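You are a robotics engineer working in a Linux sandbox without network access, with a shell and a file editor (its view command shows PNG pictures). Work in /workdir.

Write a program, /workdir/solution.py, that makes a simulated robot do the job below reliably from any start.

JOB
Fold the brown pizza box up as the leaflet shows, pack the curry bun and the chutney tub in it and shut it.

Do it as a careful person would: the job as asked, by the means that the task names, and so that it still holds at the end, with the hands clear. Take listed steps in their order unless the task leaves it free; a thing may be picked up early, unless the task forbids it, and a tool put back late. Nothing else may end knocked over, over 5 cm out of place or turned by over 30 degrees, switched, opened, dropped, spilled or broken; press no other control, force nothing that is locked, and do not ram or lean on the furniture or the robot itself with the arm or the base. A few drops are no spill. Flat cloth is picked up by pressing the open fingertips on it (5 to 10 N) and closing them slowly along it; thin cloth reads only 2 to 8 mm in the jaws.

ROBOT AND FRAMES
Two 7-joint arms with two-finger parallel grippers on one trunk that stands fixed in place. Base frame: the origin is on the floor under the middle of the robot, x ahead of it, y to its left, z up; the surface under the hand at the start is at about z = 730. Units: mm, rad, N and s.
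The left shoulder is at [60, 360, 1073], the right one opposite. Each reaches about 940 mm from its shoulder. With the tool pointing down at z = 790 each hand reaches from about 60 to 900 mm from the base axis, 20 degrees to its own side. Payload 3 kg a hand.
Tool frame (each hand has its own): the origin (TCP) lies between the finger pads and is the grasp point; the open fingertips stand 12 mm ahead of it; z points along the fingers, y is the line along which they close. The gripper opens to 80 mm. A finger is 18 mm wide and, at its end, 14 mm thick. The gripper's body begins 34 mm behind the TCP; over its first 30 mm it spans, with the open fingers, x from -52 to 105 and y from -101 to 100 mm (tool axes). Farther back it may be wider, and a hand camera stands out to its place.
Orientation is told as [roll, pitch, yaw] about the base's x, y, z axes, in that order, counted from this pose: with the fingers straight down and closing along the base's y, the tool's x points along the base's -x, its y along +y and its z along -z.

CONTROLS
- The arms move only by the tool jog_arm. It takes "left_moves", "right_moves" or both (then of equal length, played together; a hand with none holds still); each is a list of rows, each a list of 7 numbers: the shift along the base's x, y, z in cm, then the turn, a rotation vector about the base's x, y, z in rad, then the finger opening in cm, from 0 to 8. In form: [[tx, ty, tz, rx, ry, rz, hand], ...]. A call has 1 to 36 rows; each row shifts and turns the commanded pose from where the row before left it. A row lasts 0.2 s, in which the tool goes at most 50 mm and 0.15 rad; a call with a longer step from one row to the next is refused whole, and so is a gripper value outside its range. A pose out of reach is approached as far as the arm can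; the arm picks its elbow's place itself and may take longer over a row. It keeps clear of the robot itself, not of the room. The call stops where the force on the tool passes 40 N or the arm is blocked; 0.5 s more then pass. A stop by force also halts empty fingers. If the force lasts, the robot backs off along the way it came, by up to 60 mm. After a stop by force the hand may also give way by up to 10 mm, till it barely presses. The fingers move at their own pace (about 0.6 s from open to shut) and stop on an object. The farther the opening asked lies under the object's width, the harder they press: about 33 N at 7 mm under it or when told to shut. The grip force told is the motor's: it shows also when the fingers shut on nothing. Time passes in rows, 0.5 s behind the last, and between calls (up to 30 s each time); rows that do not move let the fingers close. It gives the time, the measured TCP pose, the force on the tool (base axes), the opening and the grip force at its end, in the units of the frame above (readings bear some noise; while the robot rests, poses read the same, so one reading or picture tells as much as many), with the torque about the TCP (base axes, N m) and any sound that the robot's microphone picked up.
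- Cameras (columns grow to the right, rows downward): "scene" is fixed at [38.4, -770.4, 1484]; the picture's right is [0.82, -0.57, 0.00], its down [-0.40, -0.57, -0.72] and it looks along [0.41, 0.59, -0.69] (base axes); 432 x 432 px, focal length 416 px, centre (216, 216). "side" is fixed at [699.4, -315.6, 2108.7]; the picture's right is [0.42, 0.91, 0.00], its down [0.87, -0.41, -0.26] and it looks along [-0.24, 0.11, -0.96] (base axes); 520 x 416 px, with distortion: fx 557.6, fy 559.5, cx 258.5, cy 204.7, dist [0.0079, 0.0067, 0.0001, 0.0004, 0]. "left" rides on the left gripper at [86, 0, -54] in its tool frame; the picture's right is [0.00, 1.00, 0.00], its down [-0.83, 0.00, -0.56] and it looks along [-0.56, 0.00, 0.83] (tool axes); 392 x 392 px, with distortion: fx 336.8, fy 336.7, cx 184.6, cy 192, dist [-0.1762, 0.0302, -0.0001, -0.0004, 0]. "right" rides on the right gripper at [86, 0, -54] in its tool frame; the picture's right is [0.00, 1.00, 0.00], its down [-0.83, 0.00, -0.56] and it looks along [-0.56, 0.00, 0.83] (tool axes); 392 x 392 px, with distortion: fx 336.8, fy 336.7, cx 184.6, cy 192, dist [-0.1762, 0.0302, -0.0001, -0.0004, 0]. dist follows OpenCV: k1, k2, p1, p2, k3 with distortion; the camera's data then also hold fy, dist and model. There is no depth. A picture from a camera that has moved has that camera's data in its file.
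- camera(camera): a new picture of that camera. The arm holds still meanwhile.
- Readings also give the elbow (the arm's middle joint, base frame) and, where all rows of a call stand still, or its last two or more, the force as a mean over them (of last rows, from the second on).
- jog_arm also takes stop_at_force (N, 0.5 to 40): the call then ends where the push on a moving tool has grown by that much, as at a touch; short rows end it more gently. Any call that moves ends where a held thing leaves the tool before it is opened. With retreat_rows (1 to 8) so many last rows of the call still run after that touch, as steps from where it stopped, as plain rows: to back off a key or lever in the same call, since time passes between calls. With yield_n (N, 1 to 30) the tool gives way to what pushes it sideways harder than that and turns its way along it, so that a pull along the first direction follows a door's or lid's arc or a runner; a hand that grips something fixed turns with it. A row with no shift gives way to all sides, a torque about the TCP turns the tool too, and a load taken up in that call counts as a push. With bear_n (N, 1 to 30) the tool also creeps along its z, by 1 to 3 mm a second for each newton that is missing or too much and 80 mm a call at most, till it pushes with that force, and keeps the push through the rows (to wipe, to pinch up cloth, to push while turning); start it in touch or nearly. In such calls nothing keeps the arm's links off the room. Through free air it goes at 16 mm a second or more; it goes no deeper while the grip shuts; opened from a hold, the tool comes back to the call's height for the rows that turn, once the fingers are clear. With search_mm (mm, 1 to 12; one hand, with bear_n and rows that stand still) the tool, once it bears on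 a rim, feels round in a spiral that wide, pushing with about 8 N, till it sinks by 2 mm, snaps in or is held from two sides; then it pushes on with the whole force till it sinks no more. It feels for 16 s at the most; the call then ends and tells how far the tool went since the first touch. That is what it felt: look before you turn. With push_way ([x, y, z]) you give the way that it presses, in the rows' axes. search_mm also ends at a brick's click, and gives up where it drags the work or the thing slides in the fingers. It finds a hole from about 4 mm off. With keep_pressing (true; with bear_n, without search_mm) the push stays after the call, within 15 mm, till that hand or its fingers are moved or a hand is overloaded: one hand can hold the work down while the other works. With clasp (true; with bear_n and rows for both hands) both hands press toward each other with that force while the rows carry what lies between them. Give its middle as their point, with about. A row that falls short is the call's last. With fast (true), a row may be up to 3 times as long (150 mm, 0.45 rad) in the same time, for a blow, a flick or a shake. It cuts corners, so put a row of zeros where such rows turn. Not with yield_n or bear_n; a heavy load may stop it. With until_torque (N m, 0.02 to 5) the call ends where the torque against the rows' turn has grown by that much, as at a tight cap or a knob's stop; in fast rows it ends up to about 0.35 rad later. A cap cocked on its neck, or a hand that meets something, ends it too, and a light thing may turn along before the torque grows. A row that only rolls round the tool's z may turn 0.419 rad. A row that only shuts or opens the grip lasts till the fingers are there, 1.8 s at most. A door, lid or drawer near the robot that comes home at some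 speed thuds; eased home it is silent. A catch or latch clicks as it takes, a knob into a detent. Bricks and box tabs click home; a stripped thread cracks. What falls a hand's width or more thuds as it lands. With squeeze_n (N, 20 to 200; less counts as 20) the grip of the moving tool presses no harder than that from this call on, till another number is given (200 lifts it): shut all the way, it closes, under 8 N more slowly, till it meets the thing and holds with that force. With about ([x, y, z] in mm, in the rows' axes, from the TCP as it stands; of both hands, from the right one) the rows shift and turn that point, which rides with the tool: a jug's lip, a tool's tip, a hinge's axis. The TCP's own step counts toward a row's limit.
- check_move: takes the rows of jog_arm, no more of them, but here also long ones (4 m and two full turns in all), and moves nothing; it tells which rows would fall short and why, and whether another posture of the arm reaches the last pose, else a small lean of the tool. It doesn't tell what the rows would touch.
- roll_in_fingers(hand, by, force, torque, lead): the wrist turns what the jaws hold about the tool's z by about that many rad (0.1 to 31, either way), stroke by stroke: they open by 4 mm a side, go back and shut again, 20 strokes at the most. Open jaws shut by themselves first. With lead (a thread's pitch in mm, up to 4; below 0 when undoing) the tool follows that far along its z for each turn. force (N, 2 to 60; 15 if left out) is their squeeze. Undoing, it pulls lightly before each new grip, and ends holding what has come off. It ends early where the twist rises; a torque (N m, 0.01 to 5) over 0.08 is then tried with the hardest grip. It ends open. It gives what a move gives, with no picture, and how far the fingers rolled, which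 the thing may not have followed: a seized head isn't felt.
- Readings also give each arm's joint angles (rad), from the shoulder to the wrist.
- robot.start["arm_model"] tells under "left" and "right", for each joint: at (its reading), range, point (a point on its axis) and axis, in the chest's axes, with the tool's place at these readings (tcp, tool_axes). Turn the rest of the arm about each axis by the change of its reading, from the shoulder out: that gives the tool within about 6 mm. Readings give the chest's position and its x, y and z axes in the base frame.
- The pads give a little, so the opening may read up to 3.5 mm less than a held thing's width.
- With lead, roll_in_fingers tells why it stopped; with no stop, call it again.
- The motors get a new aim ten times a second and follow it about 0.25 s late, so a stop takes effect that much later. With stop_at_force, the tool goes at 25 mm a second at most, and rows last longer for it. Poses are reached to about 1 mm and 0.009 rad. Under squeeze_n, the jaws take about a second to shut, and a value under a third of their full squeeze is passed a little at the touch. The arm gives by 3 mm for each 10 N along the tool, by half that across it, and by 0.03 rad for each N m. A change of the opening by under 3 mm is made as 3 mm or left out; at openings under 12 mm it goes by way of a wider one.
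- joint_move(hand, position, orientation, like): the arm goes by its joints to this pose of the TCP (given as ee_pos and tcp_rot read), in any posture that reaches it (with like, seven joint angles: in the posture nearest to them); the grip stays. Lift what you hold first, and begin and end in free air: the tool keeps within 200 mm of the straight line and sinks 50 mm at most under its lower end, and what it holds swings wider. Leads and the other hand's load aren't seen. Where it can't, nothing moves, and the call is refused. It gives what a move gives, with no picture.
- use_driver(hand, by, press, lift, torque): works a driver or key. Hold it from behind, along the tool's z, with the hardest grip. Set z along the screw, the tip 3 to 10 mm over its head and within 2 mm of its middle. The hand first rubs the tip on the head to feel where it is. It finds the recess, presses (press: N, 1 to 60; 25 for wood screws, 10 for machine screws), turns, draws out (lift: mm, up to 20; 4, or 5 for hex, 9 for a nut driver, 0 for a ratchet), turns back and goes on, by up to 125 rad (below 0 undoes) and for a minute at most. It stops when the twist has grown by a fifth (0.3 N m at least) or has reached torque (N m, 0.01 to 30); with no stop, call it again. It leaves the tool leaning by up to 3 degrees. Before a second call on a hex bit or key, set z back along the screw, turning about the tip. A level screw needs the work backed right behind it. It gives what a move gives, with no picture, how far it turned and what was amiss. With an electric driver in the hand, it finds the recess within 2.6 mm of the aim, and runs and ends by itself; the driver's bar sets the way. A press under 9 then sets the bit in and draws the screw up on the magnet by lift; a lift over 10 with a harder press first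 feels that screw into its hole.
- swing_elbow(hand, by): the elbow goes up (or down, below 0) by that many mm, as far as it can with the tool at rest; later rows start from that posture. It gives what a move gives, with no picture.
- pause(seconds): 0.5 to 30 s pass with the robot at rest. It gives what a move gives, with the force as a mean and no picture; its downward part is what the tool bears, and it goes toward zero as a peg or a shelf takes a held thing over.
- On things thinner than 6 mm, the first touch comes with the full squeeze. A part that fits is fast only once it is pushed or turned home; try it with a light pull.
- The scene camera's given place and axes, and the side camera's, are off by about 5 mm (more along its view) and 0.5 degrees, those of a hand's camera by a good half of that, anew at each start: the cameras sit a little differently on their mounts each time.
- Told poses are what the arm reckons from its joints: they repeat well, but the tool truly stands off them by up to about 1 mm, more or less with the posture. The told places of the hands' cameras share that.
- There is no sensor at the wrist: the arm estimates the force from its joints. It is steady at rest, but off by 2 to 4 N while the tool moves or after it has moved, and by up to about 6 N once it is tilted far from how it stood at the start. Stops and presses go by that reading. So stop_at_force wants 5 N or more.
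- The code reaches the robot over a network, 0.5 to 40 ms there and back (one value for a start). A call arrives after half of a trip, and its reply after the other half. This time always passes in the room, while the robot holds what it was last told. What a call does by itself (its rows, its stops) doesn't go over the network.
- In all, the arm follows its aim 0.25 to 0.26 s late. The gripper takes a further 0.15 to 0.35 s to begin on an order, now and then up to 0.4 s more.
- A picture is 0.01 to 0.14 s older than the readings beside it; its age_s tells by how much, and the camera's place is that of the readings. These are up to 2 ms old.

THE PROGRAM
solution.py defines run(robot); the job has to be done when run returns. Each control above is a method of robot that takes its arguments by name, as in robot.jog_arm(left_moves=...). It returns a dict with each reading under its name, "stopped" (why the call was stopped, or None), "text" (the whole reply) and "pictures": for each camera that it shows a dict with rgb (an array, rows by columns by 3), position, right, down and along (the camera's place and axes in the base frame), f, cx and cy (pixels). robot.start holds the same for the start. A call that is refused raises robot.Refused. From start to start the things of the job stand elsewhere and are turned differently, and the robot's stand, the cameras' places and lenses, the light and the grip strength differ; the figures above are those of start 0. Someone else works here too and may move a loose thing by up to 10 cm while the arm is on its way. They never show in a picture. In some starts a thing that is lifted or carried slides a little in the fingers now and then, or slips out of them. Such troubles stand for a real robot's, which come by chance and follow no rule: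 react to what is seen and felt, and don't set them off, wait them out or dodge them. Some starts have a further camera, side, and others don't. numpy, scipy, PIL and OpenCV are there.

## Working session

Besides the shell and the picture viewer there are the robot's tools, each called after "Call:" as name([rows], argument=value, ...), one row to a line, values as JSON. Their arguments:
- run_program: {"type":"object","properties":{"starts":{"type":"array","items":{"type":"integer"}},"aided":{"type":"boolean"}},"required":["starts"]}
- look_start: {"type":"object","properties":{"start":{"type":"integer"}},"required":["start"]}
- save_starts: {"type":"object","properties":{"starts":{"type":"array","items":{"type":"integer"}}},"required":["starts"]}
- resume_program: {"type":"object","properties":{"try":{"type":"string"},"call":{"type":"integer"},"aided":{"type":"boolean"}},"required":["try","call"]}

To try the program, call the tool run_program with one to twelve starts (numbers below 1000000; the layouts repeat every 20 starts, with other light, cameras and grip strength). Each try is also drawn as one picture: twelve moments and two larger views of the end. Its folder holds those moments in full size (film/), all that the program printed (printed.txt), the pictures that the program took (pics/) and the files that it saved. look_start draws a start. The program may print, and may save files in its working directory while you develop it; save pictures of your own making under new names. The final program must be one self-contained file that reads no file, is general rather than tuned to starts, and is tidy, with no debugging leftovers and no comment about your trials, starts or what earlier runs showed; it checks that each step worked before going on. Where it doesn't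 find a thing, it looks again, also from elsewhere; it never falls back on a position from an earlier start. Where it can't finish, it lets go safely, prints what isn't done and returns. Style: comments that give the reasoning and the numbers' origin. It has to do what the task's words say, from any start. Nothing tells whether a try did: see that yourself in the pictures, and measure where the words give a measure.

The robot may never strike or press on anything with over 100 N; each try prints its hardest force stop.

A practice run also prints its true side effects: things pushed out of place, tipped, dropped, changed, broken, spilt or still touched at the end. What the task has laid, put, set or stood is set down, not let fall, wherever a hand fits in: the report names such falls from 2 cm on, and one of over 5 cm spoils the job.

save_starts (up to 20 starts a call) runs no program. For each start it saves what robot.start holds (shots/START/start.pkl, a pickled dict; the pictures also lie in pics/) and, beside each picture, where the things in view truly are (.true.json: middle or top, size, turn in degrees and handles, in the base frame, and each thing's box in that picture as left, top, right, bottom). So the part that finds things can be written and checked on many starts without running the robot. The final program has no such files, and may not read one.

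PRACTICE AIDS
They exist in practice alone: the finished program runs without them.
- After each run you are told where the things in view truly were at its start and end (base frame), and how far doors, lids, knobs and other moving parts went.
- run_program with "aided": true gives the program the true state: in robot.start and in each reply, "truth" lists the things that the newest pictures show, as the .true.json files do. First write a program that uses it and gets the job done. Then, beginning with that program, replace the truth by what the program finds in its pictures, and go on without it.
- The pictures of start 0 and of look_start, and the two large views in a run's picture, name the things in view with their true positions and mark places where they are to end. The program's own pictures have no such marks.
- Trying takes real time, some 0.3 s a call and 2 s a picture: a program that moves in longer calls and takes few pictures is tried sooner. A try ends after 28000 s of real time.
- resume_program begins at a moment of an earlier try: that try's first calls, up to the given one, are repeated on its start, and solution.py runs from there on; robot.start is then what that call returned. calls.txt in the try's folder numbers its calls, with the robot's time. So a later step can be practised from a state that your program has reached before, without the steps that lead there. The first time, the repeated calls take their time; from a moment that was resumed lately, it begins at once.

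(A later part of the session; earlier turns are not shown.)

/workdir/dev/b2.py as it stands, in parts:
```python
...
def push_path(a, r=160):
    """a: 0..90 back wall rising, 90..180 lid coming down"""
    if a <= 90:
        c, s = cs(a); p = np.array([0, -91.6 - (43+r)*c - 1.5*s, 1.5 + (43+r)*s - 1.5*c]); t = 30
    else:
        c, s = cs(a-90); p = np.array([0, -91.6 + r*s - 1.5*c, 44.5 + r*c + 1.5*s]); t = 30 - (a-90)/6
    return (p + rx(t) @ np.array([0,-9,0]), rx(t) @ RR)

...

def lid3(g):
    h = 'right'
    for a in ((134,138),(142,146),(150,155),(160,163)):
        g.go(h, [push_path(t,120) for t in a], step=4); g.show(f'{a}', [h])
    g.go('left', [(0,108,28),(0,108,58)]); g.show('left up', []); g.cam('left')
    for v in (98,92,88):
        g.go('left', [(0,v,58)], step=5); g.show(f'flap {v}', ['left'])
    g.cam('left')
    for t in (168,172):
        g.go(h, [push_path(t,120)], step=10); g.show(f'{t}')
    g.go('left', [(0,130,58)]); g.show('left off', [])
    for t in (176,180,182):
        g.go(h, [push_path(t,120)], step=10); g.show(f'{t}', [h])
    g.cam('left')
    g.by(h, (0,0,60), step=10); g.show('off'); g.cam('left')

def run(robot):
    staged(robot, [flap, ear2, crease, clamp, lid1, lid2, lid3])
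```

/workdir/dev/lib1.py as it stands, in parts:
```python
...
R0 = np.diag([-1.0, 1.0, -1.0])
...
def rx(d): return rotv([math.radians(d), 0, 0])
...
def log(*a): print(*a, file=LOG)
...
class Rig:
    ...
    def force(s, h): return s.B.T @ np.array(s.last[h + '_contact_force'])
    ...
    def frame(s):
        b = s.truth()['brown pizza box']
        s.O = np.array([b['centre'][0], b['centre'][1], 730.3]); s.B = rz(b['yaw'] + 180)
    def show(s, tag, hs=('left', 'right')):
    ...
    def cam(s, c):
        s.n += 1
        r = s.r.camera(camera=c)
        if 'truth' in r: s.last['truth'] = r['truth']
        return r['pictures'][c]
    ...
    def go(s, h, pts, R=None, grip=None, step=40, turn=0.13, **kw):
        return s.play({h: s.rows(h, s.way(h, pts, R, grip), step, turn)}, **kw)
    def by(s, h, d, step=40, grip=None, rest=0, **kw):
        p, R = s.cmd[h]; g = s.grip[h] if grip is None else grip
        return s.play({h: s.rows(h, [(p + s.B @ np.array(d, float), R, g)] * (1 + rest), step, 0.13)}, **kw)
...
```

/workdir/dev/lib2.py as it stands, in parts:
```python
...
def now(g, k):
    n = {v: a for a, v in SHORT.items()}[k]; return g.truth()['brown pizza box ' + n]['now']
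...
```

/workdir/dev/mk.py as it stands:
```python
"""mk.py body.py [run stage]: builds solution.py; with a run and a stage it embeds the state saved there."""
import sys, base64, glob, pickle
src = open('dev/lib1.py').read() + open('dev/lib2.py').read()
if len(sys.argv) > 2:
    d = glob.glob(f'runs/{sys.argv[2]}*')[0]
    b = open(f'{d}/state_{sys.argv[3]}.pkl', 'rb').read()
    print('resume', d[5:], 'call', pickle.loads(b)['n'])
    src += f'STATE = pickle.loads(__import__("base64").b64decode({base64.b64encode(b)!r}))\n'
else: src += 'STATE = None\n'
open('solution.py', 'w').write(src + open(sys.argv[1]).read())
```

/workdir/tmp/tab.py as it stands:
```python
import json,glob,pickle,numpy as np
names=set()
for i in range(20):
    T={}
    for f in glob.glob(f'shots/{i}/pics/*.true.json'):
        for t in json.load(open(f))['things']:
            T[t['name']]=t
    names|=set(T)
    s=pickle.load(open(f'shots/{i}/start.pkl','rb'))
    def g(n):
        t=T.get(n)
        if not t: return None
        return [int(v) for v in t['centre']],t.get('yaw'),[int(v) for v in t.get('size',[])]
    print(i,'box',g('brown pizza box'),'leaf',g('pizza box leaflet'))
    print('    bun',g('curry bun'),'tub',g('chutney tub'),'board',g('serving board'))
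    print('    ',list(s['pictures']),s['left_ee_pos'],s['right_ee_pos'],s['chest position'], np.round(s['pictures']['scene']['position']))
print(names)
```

Call:
resume_program(try="043_start4", call=232, aided=true)

```text
start 4: the program ran to its end; ended at 461 s after 30 calls; force stops 1, the hardest at 42 N; side effects: bun box lid is still touched; bun box flap is still touched; picture: runs/044_start4/film.png
truly, at the start (base frame, mm): brown pizza box middle [441.0, -192.0, 731.0], turned 177.0 degrees; curry bun middle [603.0, 105.0, 757.0], turned 141.0 degrees; brown pizza box inside top [441.0, -194.0, 733.0], turned 177.0 degrees; chutney tub middle [672.0, 191.0, 756.0], turned 141.0 degrees; serving board middle [628.0, 136.0, 736.0], turned 141.0 degrees; pizza box leaflet middle [787.0, -308.0, 863.0], turned -98.0 degrees; brown pizza box left back ear middle [543.0, -310.0, 731.0], turned to 0.0 degrees (shut 90.0, open 0.0); brown pizza box left lid wing middle [528.0, -421.0, 731.0], turned to 0.0 degrees (shut 90.0, open 0.0); brown pizza box back wall middle [435.0, -305.0, 731.0], turned to -0.0 degrees (shut 90.0, open 0.0); brown pizza box lid middle [430.0, -413.0, 731.0], turned to 0.0 degrees (shut 90.0, open 0.0); brown pizza box left side middle [549.0, -198.0, 731.0], turned to 0.0 degrees (shut 90.0, open 0.0); brown pizza box inner wall middle [449.0, -30.0, 731.0], turned to 0.0 degrees (shut 90.0, open 0.0); brown pizza box left front ear middle [554.0, -82.0, 731.0], turned to -0.0 degrees (shut 90.0, open 0.0); brown pizza box wall top middle [448.0, -54.0, 731.0], turned to -0.0 degrees (shut 90.0, open 0.0); teal t-shirt middle [571.0, 490.0, 752.0], its own corners (two of the hem, then the upper outer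 ends) [[521.0, 467.0, 733.0], [576.0, 496.0, 732.0], [604.0, 428.0, 731.0], [528.0, 605.0, 731.0]], the middle of its top edge [617.0, 525.0, 732.0], 22% lying open; brown pizza box lid flap middle [424.0, -517.0, 731.0], turned to 0.0 degrees (shut 90.0, open 0.0)
truly, at the end (base frame, mm): brown pizza box middle [469.0, -117.0, 731.0], turned 174.0 degrees; curry bun middle [603.0, 105.0, 757.0], turned 141.0 degrees; brown pizza box inside top [469.0, -119.0, 733.0], turned 174.0 degrees; chutney tub middle [672.0, 191.0, 756.0], turned 141.0 degrees; brown pizza box front wall middle [479.0, -26.0, 753.0], turned to 89.4 degrees (shut 90.0, open 0.0); brown pizza box lid middle [468.0, -132.0, 815.0], turned to 61.6 degrees (shut 90.0, open 0.0); brown pizza box wall top middle [479.0, -29.0, 775.0], turned to 81.1 degrees (shut 90.0, open 0.0); brown pizza box inner wall middle [479.0, -33.0, 754.0], turned to 97.8 degrees (shut 90.0, open 0.0); brown pizza box lid flap middle [478.0, -41.0, 846.0], turned to 58.3 degrees (shut 90.0, open 0.0); brown pizza box left lid wing middle [550.0, -131.0, 802.0], turned to 89.5 degrees (shut 90.0, open 0.0); brown pizza box right lid wing middle [388.0, -113.0, 802.0], turned to 92.4 degrees (shut 90.0, open 0.0); brown pizza box left side middle [556.0, -127.0, 753.0], turned to 88.5 degrees (shut 90.0, open 0.0); brown pizza box back wall middle [459.0, -208.0, 753.0], turned to 90.6 degrees (shut 90.0, open 0.0); brown pizza box right side middle [383.0, -108.0, 753.0], turned to 89.3 degrees (shut 90.0, open 0.0); serving board middle [628.0, 136.0, 736.0], turned 141.0 degrees; pizza box leaflet middle [787.0, -308.0, 863.0], turned -98.0 degrees
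truly, parts that move: brown pizza box left back ear turns from 90 (shut) to 0 (open) degrees: 0 at the start, 0 to 0 on the way, 0 at the end; brown pizza box left lid wing turns from 90 (shut) to 0 (open) degrees: 0 at the start, 0 to 158.9 on the way, 89.5 at the end; brown pizza box back wall turns from 90 (shut) to 0 (open) degrees: -0 at the start, -0.2 to 91.2 on the way, 90.6 at the end; brown pizza box lid turns from 90 (shut) to 0 (open) degrees: 0 at the start, -1 to 61.6 on the way, 61.6 at the end; brown pizza box left side turns from 90 (shut) to 0 (open) degrees: 0 at the start, 0 to 88.5 on the way, 88.5 at the end; brown pizza box inner wall turns from 90 (shut) to 0 (open) degrees: 0 at the start, 0 to 97.9 on the way, 97.8 at the end; brown pizza box left front ear turns from 90 (shut) to 0 (open) degrees: -0 at the start, -0 to -0 on the way, -0 at the end; brown pizza box wall top turns from 90 (shut) to 0 (open) degrees: -0 at the start, -0 to 81.1 on the way, 81.1 at the end
```

```bash
cd /workdir && ./lg; ./pv 4 420
```

```text
/workdir/runs/044_start4
[237] clamp 2.9: L[-86.5  60.   23.2] F[1.4 0.9 8.9] Rw=92
-- saved clamp 237
[241] pinch 2.6: R[   0.4 -310.5   15.5] F[-1.3 -0.1  0.6]
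[242] lift 40: L[-87.8  59.7  23.1] F[ 1.   0.1 10.8] R[  -0.2 -254.9  154.5] F[ 0.6 -1.6 -2.7] bw=30 lid=12 fl=58
[243] lift 70: L[-87.7  59.5  23. ] F[ 1.5 -1.1 10.5] R[  -0.3 -159.3  217.6] F[-0.7 -1.1 -2.5] Rbe=87 bw=61 fl=44
[244] back: R[  -0.3 -277.7  117.4] F[-0.2 -0.8  0.2] Rbe=86 bw=27 lid=2 fl=80
[246] free: R[  -0.3 -261.8  164.5] F[-0.8  0.  -0.6] bw=18 lid=-1
-- saved lid1 246
[249] under: R[  -0.1 -298.2   41.3] F[-0.  -1.   0.1]
[250] 60: R[   0.3 -202.8  172.5] F[-0.  -1.9 -1.2] Rbe=87 bw=54 lid=8
[251] 90: R[  -0.2 -101.4  184.3] F[ 0.4 -1.7 -0.4] Rbe=89 bw=82 lid=10
[252] 110: R[ -0.2 -58.1 161.6] F[-0.7 -2.7 -0.5] bw=91 lid=19
[253] 130: R[ -0.3 -24.4 134.1] F[-0.1 -1.6 -0.4] lid=39
[255] open: L[-87.5  61.   23.4] F[-0.   0.5 -2. ] R[ -0.2 -24.3 134.3] F[ 0.1 -0.6  0.7] box[0.8 2.1 0.7] 0/0
[258] left stops: L[  0.1 102.7  27.4] F[-1.   1.  -1.8] R[  0.  -23.9 134.7] F[ 0.3 -0.7 -0.1] box[-0.9 -1.1  7.7] 0/4
-- saved lid2 258
[259] (134, 138): R[  0.3 -12.4 123.1] F[ 0.3 -3.5  0.2] box[ 0.2 -2.   8.7] 0/4 lid=47
[260] (142, 146): R[ -0.1  -1.8 110.2] F[ 0.6 -2.1 -0.2] box[-0.9 -1.1  8.7] 0/5 lid=56
[261] (150, 155): R[ 1.4  3.4 98.1] F[  1.1 -15.2  12.2] box[0.4 7.1 0.7] 0/0 Rbe=103 lid=59 fl=72
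[262] at: L[  0.9 112.5  19.8] F[-1.   3.  -4.8] R[ 2.8  4.8 94.8] F[ 0.5 -3.4  4.2] box[-1.6  6.9  1.7] -1/0 Rbe=90 lid=62 fl=58 STOP stopped in row 5 (right hand): the force on the tool passed its limit 
FAIL lid3 stop
[]
```

```bash
cd /workdir && python3 - <<'E'
s=open('dev/b2.py').read()
i=s.index('def lid3(g)'); j=s.index('def run(')
s=s[:i]+'''def lid3(g):
    h = 'right'
    g.go(h, [push_path(t,120) for t in (134,138,142)], step=6); g.show('142', [h])
    g.go('left', [(0,150,40)], step=10); g.show('left away', []); g.frame()
    for a in (148,154,160):
        g.go(h, [push_path(a,120)], step=6); g.show(f'{a}', [h]); g.frame()
    g.go('left', [(0,135,52)], rx(-35) @ RL); g.cam('left'); g.frame()

def lid4(g):
    h = 'right'
    g.go(h, [push_path(164,120)], step=6); g.show('164', [h]); g.frame()
    for v in (102,97,93):
        g.go('left', [(0,v,54)], step=5); g.show(f'flap {v}', ['left'])
    g.cam('left')
    for t in (167,170,173):
        g.go(h, [push_path(t,120)], step=3); g.show(f'{t}')
    g.go('left', [(0,140,58)]); g.show('left off', [])
    for t in (176,179,181):
        g.go(h, [push_path(t,120)], step=2); g.show(f'{t}', [h])
    g.cam('left')
    g.by(h, (0,0,15), step=5); g.show('off'); g.by(h, (0,0,45), step=10); g.show('off'); g.cam('left')

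'''+s[j:].replace('lid3]','lid3, lid4]')
open('dev/b2.py','w').write(s)
E
python3 dev/mk.py dev/b2.py 044 lid2
```

```text
resume 044_start4 call 258
```

Call:
resume_program(try="044_start4", call=258, aided=true)

```text
start 4: the program ran to its end; ended at 471 s after 15 calls; force stops 1, the hardest at 41 N; side effects: bun box lid is still touched; bun box flap is still touched; picture: runs/045_start4/film.png
truly, at the start (base frame, mm): brown pizza box middle [441.0, -192.0, 731.0], turned 177.0 degrees; curry bun middle [603.0, 105.0, 757.0], turned 141.0 degrees; brown pizza box inside top [441.0, -194.0, 733.0], turned 177.0 degrees; chutney tub middle [672.0, 191.0, 756.0], turned 141.0 degrees; serving board middle [628.0, 136.0, 736.0], turned 141.0 degrees; pizza box leaflet middle [787.0, -308.0, 863.0], turned -98.0 degrees; brown pizza box left back ear middle [543.0, -310.0, 731.0], turned to 0.0 degrees (shut 90.0, open 0.0); brown pizza box left lid wing middle [528.0, -421.0, 731.0], turned to 0.0 degrees (shut 90.0, open 0.0); brown pizza box back wall middle [435.0, -305.0, 731.0], turned to -0.0 degrees (shut 90.0, open 0.0); brown pizza box lid middle [430.0, -413.0, 731.0], turned to 0.0 degrees (shut 90.0, open 0.0); brown pizza box left side middle [549.0, -198.0, 731.0], turned to 0.0 degrees (shut 90.0, open 0.0); brown pizza box inner wall middle [449.0, -30.0, 731.0], turned to 0.0 degrees (shut 90.0, open 0.0); brown pizza box left front ear middle [554.0, -82.0, 731.0], turned to -0.0 degrees (shut 90.0, open 0.0); brown pizza box wall top middle [448.0, -54.0, 731.0], turned to -0.0 degrees (shut 90.0, open 0.0); teal t-shirt middle [571.0, 490.0, 752.0], its own corners (two of the hem, then the upper outer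 ends) [[521.0, 467.0, 733.0], [576.0, 496.0, 732.0], [604.0, 428.0, 731.0], [528.0, 605.0, 731.0]], the middle of its top edge [617.0, 525.0, 732.0], 22% lying open; brown pizza box lid flap middle [424.0, -517.0, 731.0], turned to 0.0 degrees (shut 90.0, open 0.0)
truly, at the end (base frame, mm): brown pizza box middle [470.0, -68.0, 731.0], turned 174.0 degrees; curry bun middle [603.0, 105.0, 757.0], turned 141.0 degrees; chutney tub middle [672.0, 191.0, 756.0], turned 141.0 degrees; brown pizza box wall top middle [479.0, 20.0, 775.0], turned to 81.1 degrees (shut 90.0, open 0.0); brown pizza box lid flap middle [478.0, 14.0, 802.0], turned to 82.6 degrees (shut 90.0, open 0.0); brown pizza box lid middle [469.0, -75.0, 796.0], turned to 75.0 degrees (shut 90.0, open 0.0); brown pizza box front wall middle [479.0, 24.0, 753.0], turned to 89.4 degrees (shut 90.0, open 0.0); brown pizza box inner wall middle [478.0, 16.0, 754.0], turned to 97.8 degrees (shut 90.0, open 0.0); brown pizza box left lid wing middle [551.0, -77.0, 781.0], turned to 89.5 degrees (shut 90.0, open 0.0); brown pizza box right lid wing middle [389.0, -60.0, 781.0], turned to 92.4 degrees (shut 90.0, open 0.0); brown pizza box left side middle [556.0, -77.0, 753.0], turned to 88.5 degrees (shut 90.0, open 0.0); brown pizza box right side middle [383.0, -59.0, 753.0], turned to 89.4 degrees (shut 90.0, open 0.0); brown pizza box back wall middle [460.0, -159.0, 753.0], turned to 90.4 degrees (shut 90.0, open 0.0); brown pizza box left back ear middle [524.0, -158.0, 753.0], turned to 98.6 degrees (shut 90.0, open 0.0); brown pizza box right back ear middle [399.0, -149.0, 753.0], turned to 89.8 degrees (shut 90.0, open 0.0); serving board middle [628.0, 136.0, 736.0], turned 141.0 degrees
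truly, parts that move: brown pizza box left back ear turns from 90 (shut) to 0 (open) degrees: 0 at the start, 0 to 99 on the way, 98.6 at the end; brown pizza box left lid wing turns from 90 (shut) to 0 (open) degrees: 0 at the start, 0 to 89.6 on the way, 89.5 at the end; brown pizza box back wall turns from 90 (shut) to 0 (open) degrees: -0 at the start, -0 to 90.7 on the way, 90.4 at the end; brown pizza box lid turns from 90 (shut) to 0 (open) degrees: 0 at the start, -1 to 75 on the way, 75 at the end; brown pizza box left side turns from 90 (shut) to 0 (open) degrees: 0 at the start, 0 to 88.5 on the way, 88.5 at the end; brown pizza box inner wall turns from 90 (shut) to 0 (open) degrees: 0 at the start, 0 to 97.9 on the way, 97.8 at the end; brown pizza box left front ear turns from 90 (shut) to 0 (open) degrees: -0 at the start, -0 to -0 on the way, -0 at the end; brown pizza box wall top turns from 90 (shut) to 0 (open) degrees: -0 at the start, -0 to 81.1 on the way, 81.1 at the end
```

```bash
cd /workdir && ./lg; ./pv 4 420
```

```text
/workdir/runs/045_start4
[259] 142: R[ -0.5  -6.9 116.5] F[ 0.2 -3.7  0.6] box[-0.9 -1.1  8.7] 0/5 lid=52
[260] left away: box[-1.3 14.9  0.7] 0/0 lid=46
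[261] 148: R[ -0.7   0.8 107.3] F[ 0.  -1.6  0.8] box[-1.4 15.9  0.7] 0/0 lid=52
[262] 154: R[-0.5  7.3 96.2] F[ 0.8 -0.5  1. ] box[-1.4 15.9  0.7] 0/0 lid=59
[263] 160: R[-0.8 12.3 84.8] F[ 0.1 -0.7  1. ] box[-0.2  2.   0.7] 0/0 lid=69
-- saved lid3 265
[266] 164: R[-0.4 14.5 77.2] F[ 0.5 -1.1  1.7] box[-0.3  3.   0.7] 0/0 lid=73
[267] flap 102: L[ -0.5 102.3  53.2] F[-0.2  1.  -2.2]
[268] flap 97: L[ 0.  97.  53.5] F[-0.7  1.  -1.9]
[269] flap 93: L[-0.3 93.2 53.2] F[ 0.4  1.7 -2.5] fl=83
[271] 167: L[-0.2 95.1 50.1] F[ 1.2  4.7 -9.9] R[ 0.7 15.4 75.8] F[-1.4 -7.8 15.8] box[0.7 3.1 0.7] 0/0 fl=86
[272] 170: L[ 0.1 95.7 47.6] F[  0.7   6.3 -16.1] R[ 0.5 16.2 74.4] F[ -1.6 -10.6  26.1] box[0.6 4.1 0.7] 0/0 Rbe=92 lid=74
[273] at: L[ 0.3 97.6 44.9] F[-0.4  2.4 -3.6] R[ 1.2 17.3 73.5] F[ 0.9 -1.8  4.5] box[-0.3  4.   0.7] -1/0 Rbe=90 fl=82 STOP stopped in row 3 (right hand): the force on the tool passed its limit 
FAIL lid4 stop
['326_left.png', '331_left.png']
```

```bash
cd /workdir && python3 - <<'E'
s=open('dev/b2.py').read()
s=s.replace("g.go(h, [push_path(164,120)], step=6); g.show('164', [h]); g.frame()\n    for v in (102,97,93):","g.go(h, [push_path(164,120)], step=6); g.frame(); g.go(h, [push_path(168,120)], step=3); g.show('168', [h]); g.frame()\n    for v in (99,95,91,88):")
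s=s.replace("for t in (167,170,173):\n        g.go(h, [push_path(t,120)], step=3)","for t in (170,172):\n        g.go(h, [push_path(t,120)], step=1.5)")
open('dev/b2.py','w').write(s)
E
python3 dev/mk.py dev/b2.py 045 lid3
```

```text
resume 045_start4 call 265
```

Call:
resume_program(try="045_start4", call=265, aided=true)

```text
start 4: the program ran to its end; ended at 475 s after 11 calls; force stops 1, the hardest at 44 N; side effects: bun box lid is still touched; picture: runs/046_start4/film.png
truly, at the start (base frame, mm): brown pizza box middle [441.0, -192.0, 731.0], turned 177.0 degrees; curry bun middle [603.0, 105.0, 757.0], turned 141.0 degrees; brown pizza box inside top [441.0, -194.0, 733.0], turned 177.0 degrees; chutney tub middle [672.0, 191.0, 756.0], turned 141.0 degrees; serving board middle [628.0, 136.0, 736.0], turned 141.0 degrees; pizza box leaflet middle [787.0, -308.0, 863.0], turned -98.0 degrees; brown pizza box left back ear middle [543.0, -310.0, 731.0], turned to 0.0 degrees (shut 90.0, open 0.0); brown pizza box left lid wing middle [528.0, -421.0, 731.0], turned to 0.0 degrees (shut 90.0, open 0.0); brown pizza box back wall middle [435.0, -305.0, 731.0], turned to -0.0 degrees (shut 90.0, open 0.0); brown pizza box lid middle [430.0, -413.0, 731.0], turned to 0.0 degrees (shut 90.0, open 0.0); brown pizza box left side middle [549.0, -198.0, 731.0], turned to 0.0 degrees (shut 90.0, open 0.0); brown pizza box inner wall middle [449.0, -30.0, 731.0], turned to 0.0 degrees (shut 90.0, open 0.0); brown pizza box left front ear middle [554.0, -82.0, 731.0], turned to -0.0 degrees (shut 90.0, open 0.0); brown pizza box wall top middle [448.0, -54.0, 731.0], turned to -0.0 degrees (shut 90.0, open 0.0); teal t-shirt middle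 [571.0, 490.0, 752.0], its own corners (two of the hem, then the upper outer ends) [[521.0, 467.0, 733.0], [576.0, 496.0, 732.0], [604.0, 428.0, 731.0], [528.0, 605.0, 731.0]], the middle of its top edge [617.0, 525.0, 732.0], 22% lying open; brown pizza box lid flap middle [424.0, -517.0, 731.0], turned to 0.0 degrees (shut 90.0, open 0.0)
truly, at the end (base frame, mm): brown pizza box middle [467.0, -66.0, 731.0], turned 175.0 degrees; brown pizza box inside top [467.0, -68.0, 733.0], turned 175.0 degrees; chutney tub middle [672.0, 191.0, 756.0], turned 141.0 degrees; brown pizza box lid middle [466.0, -73.0, 792.0], turned to 78.5 degrees (shut 90.0, open 0.0); brown pizza box wall top middle [474.0, 22.0, 774.0], turned to 90.0 degrees (shut 90.0, open 0.0); brown pizza box lid flap middle [473.0, 17.0, 793.0], turned to 82.4 degrees (shut 90.0, open 0.0); brown pizza box front wall middle [474.0, 25.0, 753.0], turned to 89.3 degrees (shut 90.0, open 0.0); brown pizza box inner wall middle [473.0, 18.0, 753.0], turned to 89.1 degrees (shut 90.0, open 0.0); brown pizza box left lid wing middle [548.0, -74.0, 776.0], turned to 89.5 degrees (shut 90.0, open 0.0); brown pizza box right lid wing middle [386.0, -61.0, 776.0], turned to 92.4 degrees (shut 90.0, open 0.0); brown pizza box left side middle [553.0, -73.0, 753.0], turned to 89.0 degrees (shut 90.0, open 0.0); brown pizza box right side middle [380.0, -60.0, 753.0], turned to 89.3 degrees (shut 90.0, open 0.0); serving board middle [628.0, 136.0, 736.0], turned 141.0 degrees; pizza box leaflet middle [787.0, -308.0, 863.0], turned -98.0 degrees; teal t-shirt middle [571.0, 490.0, 752.0], its own corners (two of the hem, then the upper outer ends) [[521.0, 467.0, 733.0], [576.0, 496.0, 732.0], [604.0, 428.0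, 731.0], [528.0, 605.0, 731.0]], the middle of its top edge [617.0, 525.0, 732.0], 22% lying open
truly, parts that move: brown pizza box left back ear turns from 90 (shut) to 0 (open) degrees: 0 at the start, 0 to 98.7 on the way, 98.6 at the end; brown pizza box left lid wing turns from 90 (shut) to 0 (open) degrees: 0 at the start, 0 to 89.6 on the way, 89.5 at the end; brown pizza box back wall turns from 90 (shut) to 0 (open) degrees: -0 at the start, -0 to 91.2 on the way, 89.8 at the end; brown pizza box lid turns from 90 (shut) to 0 (open) degrees: 0 at the start, 0 to 78.5 on the way, 78.5 at the end; brown pizza box left side turns from 90 (shut) to 0 (open) degrees: 0 at the start, 0 to 89 on the way, 89 at the end; brown pizza box inner wall turns from 90 (shut) to 0 (open) degrees: 0 at the start, 0 to 97.8 on the way, 89.1 at the end; brown pizza box left front ear turns from 90 (shut) to 0 (open) degrees: -0 at the start, -0 to -0 on the way, -0 at the end; brown pizza box wall top turns from 90 (shut) to 0 (open) degrees: -0 at the start, -0 to 90 on the way, 90 at the end
```

```bash
cd /workdir && ./lg; ./pv 3 500
```

```text
/workdir/runs/046_start4
[267] 168: R[-0.3 16.7 68.8] F[ 0.8 -1.3  1. ] box[-0.3  3.   0.7] 0/0 lid=78
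[268] flap 99: L[ 0.1 99.3 53.6] F[-0.7 -0.3 -2. ]
[269] flap 95: L[ 0.3 94.9 53.3] F[-1.3  0.4 -1.4] fl=82
[270] flap 91: L[ 1.  92.4 53.7] F[-1.3  4.2  0.3] fl=85
[271] flap 88: L[ 0.5 88.9 53.3] F[-2.1  3.6 -1.2] box[ 0.3 -3.   0.7] 0/0 fl=90
[273] 170: L[ 0.6 89.7 53.6] F[-1.9  5.8 -0.7] R[ 0.3 15.1 69.5] F[-1.  -9.7 13.2] box[ 0.2 -2.   0.7] 0/0 wt=82 iw=97
[274] 172: L[ 0.5 89.7 53.6] F[-2.   5.9 -0.8] R[ 0.3 15.4 69.1] F[ -0.5 -14.4  24. ] box[ 1.2 -1.9  0.7] 0/0 wt=85 iw=94 fl=92
[275] left off:
[276] at: L[  0.6 140.1  57.5] F[-1.  -0.5 -2.1] R[ 0.3 18.2 68.9] F[1.7 0.4 2.3] box[-3.3  2.7  0.7] 0/0 wt=90 iw=89 fl=82 STOP stopped in row 5 (right hand): the force on the tool passed its limit 
FAIL lid4 stop
['327_left.png', '334_left.png']
```

```bash
cd /workdir && python3 - <<'E'
s=open('dev/b2.py').read()
i=s.index('def lid4(g)'); j=s.index('def run(')
s=s[:i]+'''def lid4(g):
    h = 'right'; t = 20; R = rx(t) @ R0; ey = rx(t) @ np.array([0,1,0])
    def top(v, a): return np.array([0, v, 46 + (v + 91.6)*math.tan(math.radians(90-a))])
    g.go('left', [(0,150,52)])
    g.go(h, [top(0,70) + [0,0,1]], R, step=5); g.show('R0', [h]); g.frame()
    for G in (20,40,60,80):
        g.go(h, [top(-24,70) - ey*G/2 + [0,0,1]]*3, R, grip=G, step=5)
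    g.show('open', [h]); g.frame()
    g.go(h, [top(-24,78) - ey*40], step=2); g.frame(); g.go(h, [top(-18,78) - ey*40], step=2); g.show('78', [h]); g.frame()
    for v in (99,93,89,86):
        g.go('left', [(0,v,53.5)], step=5); g.show(f'flap {v}')
    for a in (80,82,84):
        g.go(h, [top(-18,a) - ey*40], step=1); g.show(f'{a}')
    g.go('left', [(0,140,58)]); g.show('left off', [])
    for a in (87,90,93,97):
        g.go(h, [top(-18,a) - ey*40], step=1); g.show(f'{a}', [h])
        if np.linalg.norm(g.force(h)) > 22: break
    g.cam('left')
    g.by(h, (0,0,15), step=5); g.show('off'); g.by(h, (0,0,45), step=10); g.show('off'); g.cam('left')

'''+s[j:]
open('dev/b2.py','w').write(s)
E
python3 dev/mk.py dev/b2.py 045 lid3
```

```text
resume 045_start4 call 265
```

Call:
resume_program(try="045_start4", call=265, aided=true)

```text
start 4: the program ran to its end; ended at 498 s after 24 calls; force stops 0; side effects: none; picture: runs/047_start4/film.png
truly, at the start (base frame, mm): brown pizza box middle [441.0, -192.0, 731.0], turned 177.0 degrees; curry bun middle [603.0, 105.0, 757.0], turned 141.0 degrees; brown pizza box inside top [441.0, -194.0, 733.0], turned 177.0 degrees; chutney tub middle [672.0, 191.0, 756.0], turned 141.0 degrees; serving board middle [628.0, 136.0, 736.0], turned 141.0 degrees; pizza box leaflet middle [787.0, -308.0, 863.0], turned -98.0 degrees; brown pizza box left back ear middle [543.0, -310.0, 731.0], turned to 0.0 degrees (shut 90.0, open 0.0); brown pizza box left lid wing middle [528.0, -421.0, 731.0], turned to 0.0 degrees (shut 90.0, open 0.0); brown pizza box back wall middle [435.0, -305.0, 731.0], turned to -0.0 degrees (shut 90.0, open 0.0); brown pizza box lid middle [430.0, -413.0, 731.0],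 turned to 0.0 degrees (shut 90.0, open 0.0); brown pizza box left side middle [549.0, -198.0, 731.0], turned to 0.0 degrees (shut 90.0, open 0.0); brown pizza box inner wall middle [449.0, -30.0, 731.0], turned to 0.0 degrees (shut 90.0, open 0.0); brown pizza box left front ear middle [554.0, -82.0, 731.0], turned to -0.0 degrees (shut 90.0, open 0.0); brown pizza box wall top middle [448.0, -54.0, 731.0], turned to -0.0 degrees (shut 90.0, open 0.0); teal t-shirt middle [571.0, 490.0, 752.0], its own corners (two of the hem, then the upper outer ends) [[521.0, 467.0, 733.0], [576.0, 496.0, 732.0], [604.0, 428.0, 731.0], [528.0, 605.0, 731.0]], the middle of its top edge [617.0, 525.0, 732.0], 22% lying open; brown pizza box lid flap middle [424.0, -517.0, 731.0], turned to 0.0 degrees (shut 90.0, open 0.0)
truly, at the end (base frame, mm): brown pizza box middle [465.0, -31.0, 731.0], turned 166.0 degrees; curry bun middle [603.0, 105.0, 757.0], turned 141.0 degrees; chutney tub middle [672.0, 191.0, 756.0], turned 141.0 degrees; brown pizza box wall top middle [486.0, 54.0, 775.0], turned to 81.1 degrees (shut 90.0, open 0.0); brown pizza box front wall middle [487.0, 58.0, 753.0], turned to 89.4 degrees (shut 90.0, open 0.0); brown pizza box inner wall middle [485.0, 51.0, 754.0], turned to 97.8 degrees (shut 90.0, open 0.0); brown pizza box lid flap middle [484.0, 47.0, 757.0], turned to 87.4 degrees (shut 90.0, open 0.0); brown pizza box lid middle [463.0, -38.0, 774.0], turned to 92.3 degrees (shut 90.0, open 0.0); brown pizza box back wall middle [442.0, -121.0, 753.0], turned to 87.9 degrees (shut 90.0, open 0.0); brown pizza box left lid wing middle [544.0, -55.0, 758.0], turned to 89.5 degrees (shut 90.0, open 0.0); brown pizza box left side middle [549.0,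 -53.0, 753.0], turned to 89.6 degrees (shut 90.0, open 0.0); brown pizza box right lid wing middle [385.0, -15.0, 758.0], turned to 92.3 degrees (shut 90.0, open 0.0); brown pizza box right side middle [381.0, -10.0, 753.0], turned to 89.4 degrees (shut 90.0, open 0.0); serving board middle [628.0, 137.0, 736.0], turned 141.0 degrees; pizza box leaflet middle [787.0, -308.0, 863.0], turned -98.0 degrees; teal t-shirt middle [571.0, 490.0, 752.0], its own corners (two of the hem, then the upper outer ends) [[521.0, 467.0, 733.0], [576.0, 496.0, 732.0], [604.0, 428.0, 731.0], [528.0, 605.0, 731.0]], the middle of its top edge [617.0, 525.0, 732.0], 22% lying open
truly, parts that move: brown pizza box left back ear turns from 90 (shut) to 0 (open) degrees: 0 at the start, 0 to 98.6 on the way, 98.1 at the end; brown pizza box left lid wing turns from 90 (shut) to 0 (open) degrees: 0 at the start, 0 to 89.6 on the way, 89.5 at the end; brown pizza box back wall turns from 90 (shut) to 0 (open) degrees: -0 at the start, -0 to 90.6 on the way, 87.9 at the end; brown pizza box lid turns from 90 (shut) to 0 (open) degrees: 0 at the start, 0 to 92.7 on the way, 92.3 at the end; brown pizza box left side turns from 90 (shut) to 0 (open) degrees: 0 at the start, 0 to 89.6 on the way, 89.6 at the end; brown pizza box inner wall turns from 90 (shut) to 0 (open) degrees: 0 at the start, 0 to 97.8 on the way, 97.8 at the end; brown pizza box left front ear turns from 90 (shut) to 0 (open) degrees: -0 at the start, -0 to -0 on the way, -0 at the end; brown pizza box wall top turns from 90 (shut) to 0 (open) degrees: -0 at the start, -0 to 81.1 on the way, 81.1 at the end
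```

```bash
cd /workdir && ./lg; ./pv 2 500
```

```text
/workdir/runs/047_start4
[267] R0: R[-0.6  0.4 80.2] F[-0.   0.2  1. ] box[ 6.2 -2.5  0.7] -1/0
[271] open: R[ -0.3 -61.8  58.9] F[ 0.1 -1.9  0.6] box[ 1.2 27.3  0.7] 0/0 bw=86 lid=65
[273] 78: R[  0.1 -55.   50.2] F[-0.7 -2.3  0.5] box[-5.9  6.2  0.7] -3/0 bw=91 lid=75
[274] flap 99: L[ 0.2 99.  52.7] F[ 0.5  2.8 -2.3] R[  9.3 -61.   49.4] F[ 0.4 -2.   1.4]
[275] flap 93: L[ 0.2 93.7 53. ] F[-0.1  2.8 -2.4] R[  9.3 -61.2  49.7] F[-0.1 -2.4  1.7] fl=90
[276] flap 89: L[-0.2 89.  52.9] F[-0.8  2.4 -2.1] R[  9.2 -61.1  49.9] F[ 0.  -2.1  2.2] fl=99
[277] flap 86: L[-0.  86.  52.7] F[ 0.2  2.9 -2.2] R[  9.4 -61.1  49.8] F[ 0.1 -2.1  3.2] fl=104
[278] 80: L[-0.3 86.2 52.7] F[-1.   3.2 -2.7] R[ -0.2 -55.6  48.6] F[ 2.2 -2.7  1.9] box[-7.8  3.6  0.7] -3/0 lid=76 fl=113
[279] 82: L[-0.1 86.2 52.4] F[-0.2  3.2 -3.8] R[ -0.1 -55.4  46.5] F[ 1.  -2.   5.4] box[-7.8  3.6  0.7] -3/0 lid=77 fl=115
[280] 84: L[-0.1 86.2 52.2] F[-0.1  3.2 -4.5] R[ -0.1 -55.4  44.3] F[ 0.4 -2.   7.3] box[-7.8  3.6  0.7] -3/0 lid=79 fl=118
[281] left off: box[-7.8  3.6  0.7] -3/0 lid=82 fl=94
[282] 87: R[ -0.2 -54.9  38.4] F[ 0.2 -0.7  2.1] box[-8.   4.6  0.7] -3/0 bw=89 lid=86 fl=92
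[283] 90: R[ -0.1 -55.5  33.7] F[-1.2  0.5  1.8] box[-7.8  3.6  0.7] -3/0 Lbe=96 lid=90 fl=89
[284] 93: R[ -0.  -54.9  31. ] F[-0.6 -0.   3.1] box[-7.8  3.6  0.7] -3/0 lid=91
[285] 97: R[ -0.2 -55.2  28.5] F[-0.9 -2.8  9.3] box[-7.8  3.6  0.7] -3/0 Lbe=98 lid=93 fl=88
[287] off: L[ -0.3 139.9  57.3] F[ 0.3 -0.1 -1.9] R[ -0.8 -55.4  39.5] F[-0.3 -2.1 -0.2] box[-7.8  3.6  0.7] -3/0 bw=88
[288] off: L[ -0.2 139.9  57.2] F[-0.   0.1 -1.8] R[ -0.6 -55.7  84.4] F[-0.2  0.2 -0.8] box[-8.   4.6  0.7] -3/0
-- saved lid4 289
['350_left.png', '353_left.png']
```

```bash
cd /workdir && python3 - <<'E'
s=open('dev/b2.py').read()
j=s.index('def run(')
s=s[:j]+'''def after(g):
    g.frame()
    g.go('right', [(0,-200,200)], R0); g.go('left', [(0,200,200)], RL)
    for k in range(2):
        g.last = g.r.pause(seconds=30); g.cam('left'); log([(k, now(g,k)) for k in ('bw','lid','fl')])
    g.cam('right')

'''+s[j:].replace('lid4]','lid4, after]')
open('dev/b2.py','w').write(s)
E
python3 dev/mk.py dev/b2.py 047 lid4
```

```text
resume 047_start4 call 289
```

Call:
resume_program(try="047_start4", call=289, aided=true)

```text
start 4: the program ran to its end; ended at 562 s after 7 calls; force stops 0; side effects: none; picture: runs/048_start4/film.png
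truly, at the start (base frame, mm): brown pizza box middle [441.0, -192.0, 731.0], turned 177.0 degrees; curry bun middle [603.0, 105.0, 757.0], turned 141.0 degrees; brown pizza box inside top [441.0, -194.0, 733.0], turned 177.0 degrees; chutney tub middle [672.0, 191.0, 756.0], turned 141.0 degrees; serving board middle [628.0, 136.0, 736.0], turned 141.0 degrees; pizza box leaflet middle [787.0, -308.0, 863.0], turned -98.0 degrees; brown pizza box left back ear middle [543.0, -310.0, 731.0], turned to 0.0 degrees (shut 90.0, open 0.0); brown pizza box left lid wing middle [528.0, -421.0, 731.0], turned to 0.0 degrees (shut 90.0, open 0.0); brown pizza box back wall middle [435.0, -305.0, 731.0], turned to -0.0 degrees (shut 90.0, open 0.0); brown pizza box lid middle [430.0, -413.0, 731.0], turned to 0.0 degrees (shut 90.0, open 0.0); brown pizza box left side middle [549.0, -198.0, 731.0], turned to 0.0 degrees (shut 90.0, open 0.0); brown pizza box inner wall middle [449.0, -30.0, 731.0], turned to 0.0 degrees (shut 90.0, open 0.0); brown pizza box left front ear middle [554.0, -82.0, 731.0], turned to -0.0 degrees (shut 90.0, open 0.0); brown pizza box wall top middle [448.0, -54.0, 731.0], turned to -0.0 degrees (shut 90.0, open 0.0); teal t-shirt middle [571.0, 490.0, 752.0], its own corners (two of the hem, then the upper outer ends) [[521.0, 467.0, 733.0], [576.0, 496.0, 732.0], [604.0, 428.0, 731.0], [528.0, 605.0, 731.0]], the middle of its top edge [617.0, 525.0, 732.0], 22% lying open; brown pizza box lid flap middle [424.0, -517.0, 731.0], turned to 0.0 degrees (shut 90.0, open 0.0)
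truly, at the end (base frame, mm): brown pizza box middle [465.0, -31.0, 731.0], turned 166.0 degrees; curry bun middle [603.0, 105.0, 757.0], turned 141.0 degrees; brown pizza box inside top [464.0, -33.0, 733.0], turned 166.0 degrees; chutney tub middle [672.0, 191.0, 756.0], turned 141.0 degrees; brown pizza box wall top middle [486.0, 54.0, 775.0], turned to 81.1 degrees (shut 90.0, open 0.0); brown pizza box front wall middle [487.0, 58.0, 753.0], turned to 89.4 degrees (shut 90.0, open 0.0); brown pizza box back wall middle [442.0, -121.0, 753.0], turned to 87.9 degrees (shut 90.0, open 0.0); brown pizza box inner wall middle [485.0, 51.0, 754.0], turned to 97.8 degrees (shut 90.0, open 0.0); brown pizza box lid flap middle [484.0, 47.0, 757.0], turned to 87.4 degrees (shut 90.0, open 0.0); brown pizza box right back ear middle [383.0, -102.0, 753.0], turned to 89.4 degrees (shut 90.0, open 0.0); serving board middle [628.0, 137.0, 736.0], turned 141.0 degrees; brown pizza box lid middle [463.0, -38.0, 774.0], turned to 92.3 degrees (shut 90.0, open 0.0); brown pizza box right lid wing middle [385.0, -15.0, 758.0], turned to 92.3 degrees (shut 90.0, open 0.0); brown pizza box left lid wing middle [544.0, -55.0, 758.0], turned to 89.5 degrees (shut 90.0, open 0.0); brown pizza box right side middle [381.0, -10.0, 753.0], turned to 89.4 degrees (shut 90.0, open 0.0); brown pizza box left side middle [549.0, -53.0, 753.0], turned to 89.6 degrees (shut 90.0, open 0.0)
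truly, parts that move: brown pizza box left back ear turns from 90 (shut) to 0 (open) degrees: 0 at the start, 0 to 98.6 on the way, 95.2 at the end; brown pizza box left lid wing turns from 90 (shut) to 0 (open) degrees: 0 at the start, 0 to 89.6 on the way, 89.5 at the end; brown pizza box back wall turns from 90 (shut) to 0 (open) degrees: -0 at the start, -0 to 90.6 on the way, 87.9 at the end; brown pizza box lid turns from 90 (shut) to 0 (open) degrees: 0 at the start, 0 to 92.7 on the way, 92.3 at the end; brown pizza box left side turns from 90 (shut) to 0 (open) degrees: 0 at the start, 0 to 89.6 on the way, 89.6 at the end; brown pizza box inner wall turns from 90 (shut) to 0 (open) degrees: 0 at the start, 0 to 97.8 on the way, 97.8 at the end; brown pizza box left front ear turns from 90 (shut) to 0 (open) degrees: -0 at the start, -0 to -0 on the way, -0 at the end; brown pizza box wall top turns from 90 (shut) to 0 (open) degrees: -0 at the start, -0 to 81.1 on the way, 81.1 at the end
```

```bash
cd /workdir && ./lg; ls runs/048*/film
```

```text
/workdir/runs/048_start4
[('bw', 87.9), ('lid', 92.3), ('fl', 87.4)]
[('bw', 87.9), ('lid', 92.3), ('fl', 87.4)]
-- saved after 294
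00_463s.png
01_463s.png
02_489s.png
03_489s.png
04_489s.png
05_532s.png
06_532s.png
07_562s.png
08_562s.png
09_562s.png
10_562s.png
11_562s.png
```

View /workdir/runs/048_start4/film/11_562s.png

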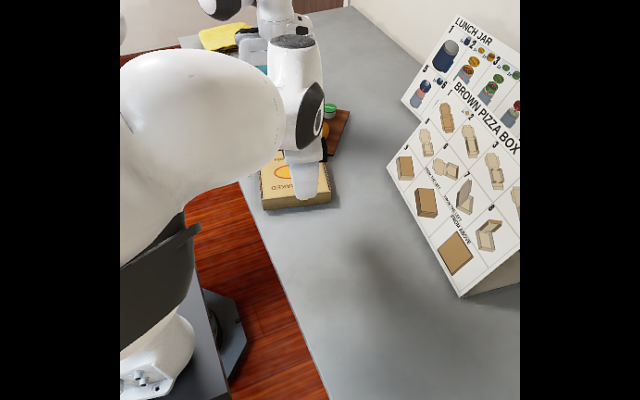

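```bash
cd /workdir && ./pv 3 500; cat dev/vis.py; python3 tmp/tab.py | cut -c1-200 | head -50
```

```text
['359_left.png', '362_left.png', '363_right.png']
import numpy as np, cv2, json
from PIL import Image
def load(path):
    p=json.load(open(path.replace('.png','.json')))
    p={k:(np.array(v,float) if isinstance(v,list) else v) for k,v in p.items()}
    p['rgb']=np.array(Image.open(path).convert('RGB'))
    return p
def project(pic,P):
    d=np.asarray(P,float)-pic['position']
    z=d@pic['along']; x=d@pic['right']/z; y=d@pic['down']/z
    if 'dist' in pic:
        k1,k2,p1,p2,k3=pic['dist']; r2=x*x+y*y; g=1+k1*r2+k2*r2*r2+k3*r2**3
        x,y=x*g+2*p1*x*y+p2*(r2+2*x*x), y*g+p1*(r2+2*y*y)+2*p2*x*y
    return np.stack([pic['cx']+pic['f']*x,pic['cy']+pic.get('fy',pic['f'])*y],-1)
def rectify(pic,c,yaw,urange,vrange,z,s):
    u=np.arange(urange[0],urange[1],1/s); v=np.arange(vrange[0],vrange[1],1/s)
    V,U=np.meshgrid(v,u)
    cs,sn=np.cos(yaw),np.sin(yaw)
    P=np.stack([c[0]+cs*U-sn*V,c[1]+sn*U+cs*V,np.full_like(U,z)],-1)
    q=project(pic,P).astype(np.float32)
    return cv2.remap(pic['rgb'],q[...,0]-0.5,q[...,1]-0.5,cv2.INTER_CUBIC)
0 box ([393, -231, 731], -177.0, [173, 183, 3]) leaf ([713, -348, 863], -89.0, [420, 193, 265])
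    bun ([467, 179, 757], 24.0, [52, 101, 30]) tub ([511, 78, 756], 24.0, [47, 47, 29]) board ([483, 142, 736], 24.0, [120, 220, 12])
     ['scene', 'right', 'left', 'side'] [625.0, 209.3, 967.1] [503.7, -314.4, 1022.7] [0.1, 0.2, 1073.2] [  38. -770. 1484.]
1 box ([466, -11, 731], 147.0, [173, 183, 3]) leaf ([742, -170, 863], -90.0, [420, 193, 265])
    bun ([594, 300, 757], -68.0, [52, 101, 30]) tub ([492, 258, 756], -68.0, [47, 47, 29]) board ([557, 285, 736], -68.0, [120, 220, 12])
     ['scene', 'right', 'left', 'side'] [451.9, 383.3, 1071.4] [537.8, -37.2, 1047.9] [0.2, -0.1, 1073.0] [ 185. -627. 1431.]
2 box ([469, -206, 731], -170.0, [173, 183, 3]) leaf ([776, -152, 863], -94.0, [420, 193, 265])
    bun ([438, 183, 757], 120.0, [52, 101, 30]) tub ([532, 239, 756], 120.0, [47, 47, 29]) board ([472, 203, 736], 120.0, [120, 220, 12])
     ['scene', 'right', 'left', 'side'] [585.8, 226.8, 981.1] [559.6, -358.7, 969.5] [0.1, 0.1, 1072.9] [ 953. -590. 1532.]
3 box ([376, -83, 731], 171.0, [173, 183, 3]) leaf ([676, -199, 863], -96.0, [420, 193, 265])
    bun ([407, 176, 757], 140.0, [52, 101, 30]) tub ([478, 260, 757], 140.0, [47, 47, 29]) board ([433, 206, 736], 140.0, [120, 220, 12])
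     ['scene', 'right', 'left', 'side'] [433.6, 281.6, 1049.5] [623.1, -222.1, 1045.1] [-0.1, 0.1, 1073.0] [ -59. -658. 1342.]
4 box ([441, -192, 731], 177.0, [173, 183, 3]) leaf ([787, -308, 863], -98.0, [420, 193, 265])
    bun ([603, 105, 757], 141.0, [52, 101, 30]) tub ([672, 191, 756], 141.0, [47, 47, 29]) board ([628, 136, 736], 141.0, [120, 220, 12])
     ['scene', 'right', 'left', 'side'] [575.3, 189.7, 999.9] [571.1, -356.5, 1063.4] [-0.0, -0.0, 1073.0] [ 221. -770. 1511.]
5 box ([444, -151, 732], 162.0, [173, 183, 3]) leaf ([707, -298, 863], -89.0, [420, 193, 265])
    bun ([394, 92, 757], 144.0, [52, 101, 30]) tub ([459, 181, 757], 144.0, [47, 47, 29]) board ([418, 125, 736], 144.0, [120, 220, 12])
     ['scene', 'right', 'left', 'side'] [526.1, 155.1, 1038.5] [508.0, -248.3, 1037.1] [0.0, -0.0, 1072.9] [  86. -790. 1382.]
6 box ([565, -227, 731], 141.0, [173, 183, 3]) leaf None
    bun ([608, 188, 757], 1.0, [52, 101, 30]) tub ([610, 78, 756], 1.0, [47, 47, 29]) board ([609, 148, 736], 1.0, [120, 220, 12])
     ['scene', 'right', 'left', 'side'] [552.9, 159.7, 1024.9] [517.4, -337.9, 977.1] [0.1, 0.2, 1072.8] [ 893.  483. 1404.]
7 box ([524, -155, 731], 179.0, [173, 183, 3]) leaf ([757, -209, 863], -92.0, [420, 193, 265])
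    bun ([511, 248, 757], 77.0, [52, 101, 30]) tub ([618, 224, 756], 77.0, [47, 47, 29]) board ([550, 239, 736], 77.0, [120, 220, 12])
     ['scene', 'right', 'left', 'side'] [575.6, 265.1, 1057.1] [529.6, -218.9, 1025.9] [0.1, 0.0, 1073.1] [ 205. -662. 1561.]
8 box ([419, -156, 731], 172.0, [173, 183, 3]) leaf ([738, -152, 863], -84.0, [420, 193, 265])
    bun ([442, 110, 757], 104.0, [52, 101, 30]) tub ([549, 136, 756], 104.0, [47, 47, 29]) board ([481, 120, 736], 104.0, [120, 220, 12])
     ['scene', 'right', 'left', 'side'] [614.7, 244.4, 1020.4] [495.7, -228.2, 969.6] [0.1, 0.1, 1073.2] [-183.  354. 1356.]
9 box ([463, -157, 731], 177.0, [173, 183, 3]) leaf ([732, -244, 863], -98.0, [420, 193, 265])
    bun ([523, 164, 757], -74.0, [52, 101, 30]) tub ([418, 134, 756], -74.0, [47, 47, 29]) board ([485, 153, 736], -74.0, [120, 220, 12])
     ['scene', 'right', 'left', 'side'] [587.4, 240.8, 990.9] [622.5, -297.3, 1027.0] [0.0, -0.1, 1073.1] [  61. -673. 1494.]
10 box ([353, -227, 731], -177.0, [173, 183, 3]) leaf ([675, -271, 863], -92.0, [420, 193, 265])
    bun ([443, 68, 757], -122.0, [52, 101, 30]) tub ([349, 126, 756], -122.0, [47, 47, 29]) board ([409, 89, 736], -122.0, [120, 220, 12])
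     ['scene', 'right', 'left', 'side'] [522.6, 123.6, 1010.4] [485.9, -390.3, 1020.6] [-0.1, -0.1, 1073.0] [-153.  315. 1416.]
11 box ([431, -168, 731], -168.0, [173, 183, 3]) leaf ([684, -182, 863], -84.0, [420, 193, 265])
    bun ([510, 194, 757], -77.0, [52, 101, 30]) tub ([403, 170, 756], -77.0, [47, 47, 29]) board ([471, 185, 736], -77.0, [120, 220, 12])
     ['scene', 'right', 'left', 'side'] [552.5, 213.0, 999.6] [559.8, -263.4, 1069.0] [-0.0, 0.2, 1072.9] [ -74.  315. 1539.]
12 box ([425, -134, 731], 177.0, [173, 183, 3]) leaf ([728, -242, 863], -90.0, [420, 193, 265])
    bun ([390, 137, 757], 112.0, [52, 101, 30]) tub ([492, 179, 756], 112.0, [47, 47, 29]) board ([427, 152, 736], 112.0, [120, 220, 12])
     ['scene', 'right', 'left', 'side'] [554.7, 192.7, 1067.4] [586.2, -329.7, 970.8] [0.1, -0.2, 1073.2] [  -5. -741. 1356.]
13 box ([510, -41, 731], 143.0, [173, 183, 3]) leaf ([807, -156, 863], -87.0, [420, 193, 265])
    bun ([637, 252, 757], -70.0, [52, 101, 30]) tub ([533, 215, 756], -70.0, [47, 47, 29]) board ([599, 238, 736], -70.0, [120, 220, 12])
     ['scene', 'right', 'left', 'side'] [504.8, 343.3, 1022.2] [568.3, -100.5, 1020.9] [0.2, -0.0, 1073.1] [ 211. -570. 1510.]
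14 box ([469, -190, 732], -165.0, [173, 183, 3]) leaf ([748, -197, 863], -91.0, [420, 193, 265])
    bun ([456, 122, 757], 44.0, [52, 101, 30]) tub ([532, 42, 757], 44.0, [47, 47, 29]) board None
     ['scene', 'right', 'left', 'side'] [607.8, 188.4, 1018.6] [501.2, -251.3, 969.1] [-0.0, -0.0, 1073.0] [ 962. -374. 1604.]
15 box ([417, -200, 731], -174.0, [173, 183, 3]) leaf ([673, -322, 863], -95.0, [420, 193, 265])
    bun ([332, 136, 757], 101.0, [52, 101, 30]) tub ([440, 156, 756], 101.0, [47, 47, 29]) board ([372, 144, 736], 101.0, [120, 220, 12])
     ['scene', 'right', 'left', 'side'] [650.4, 188.2, 1023.5] [617.5, -259.1, 1027.7] [0.0, 0.1, 1073.0] [ 411. -775. 1616.]
16 box ([411, -132, 732], 170.0, [173, 183, 3]) leaf ([719, -248, 863], -93.0, [420, 193, 265])
    bun ([513, 169, 757], -58.0, [52, 101, 30]) tub ([420, 110, 757], -58.0, [47, 47, 29]) board ([479, 147, 736], -58.0, [120, 220, 12])
```

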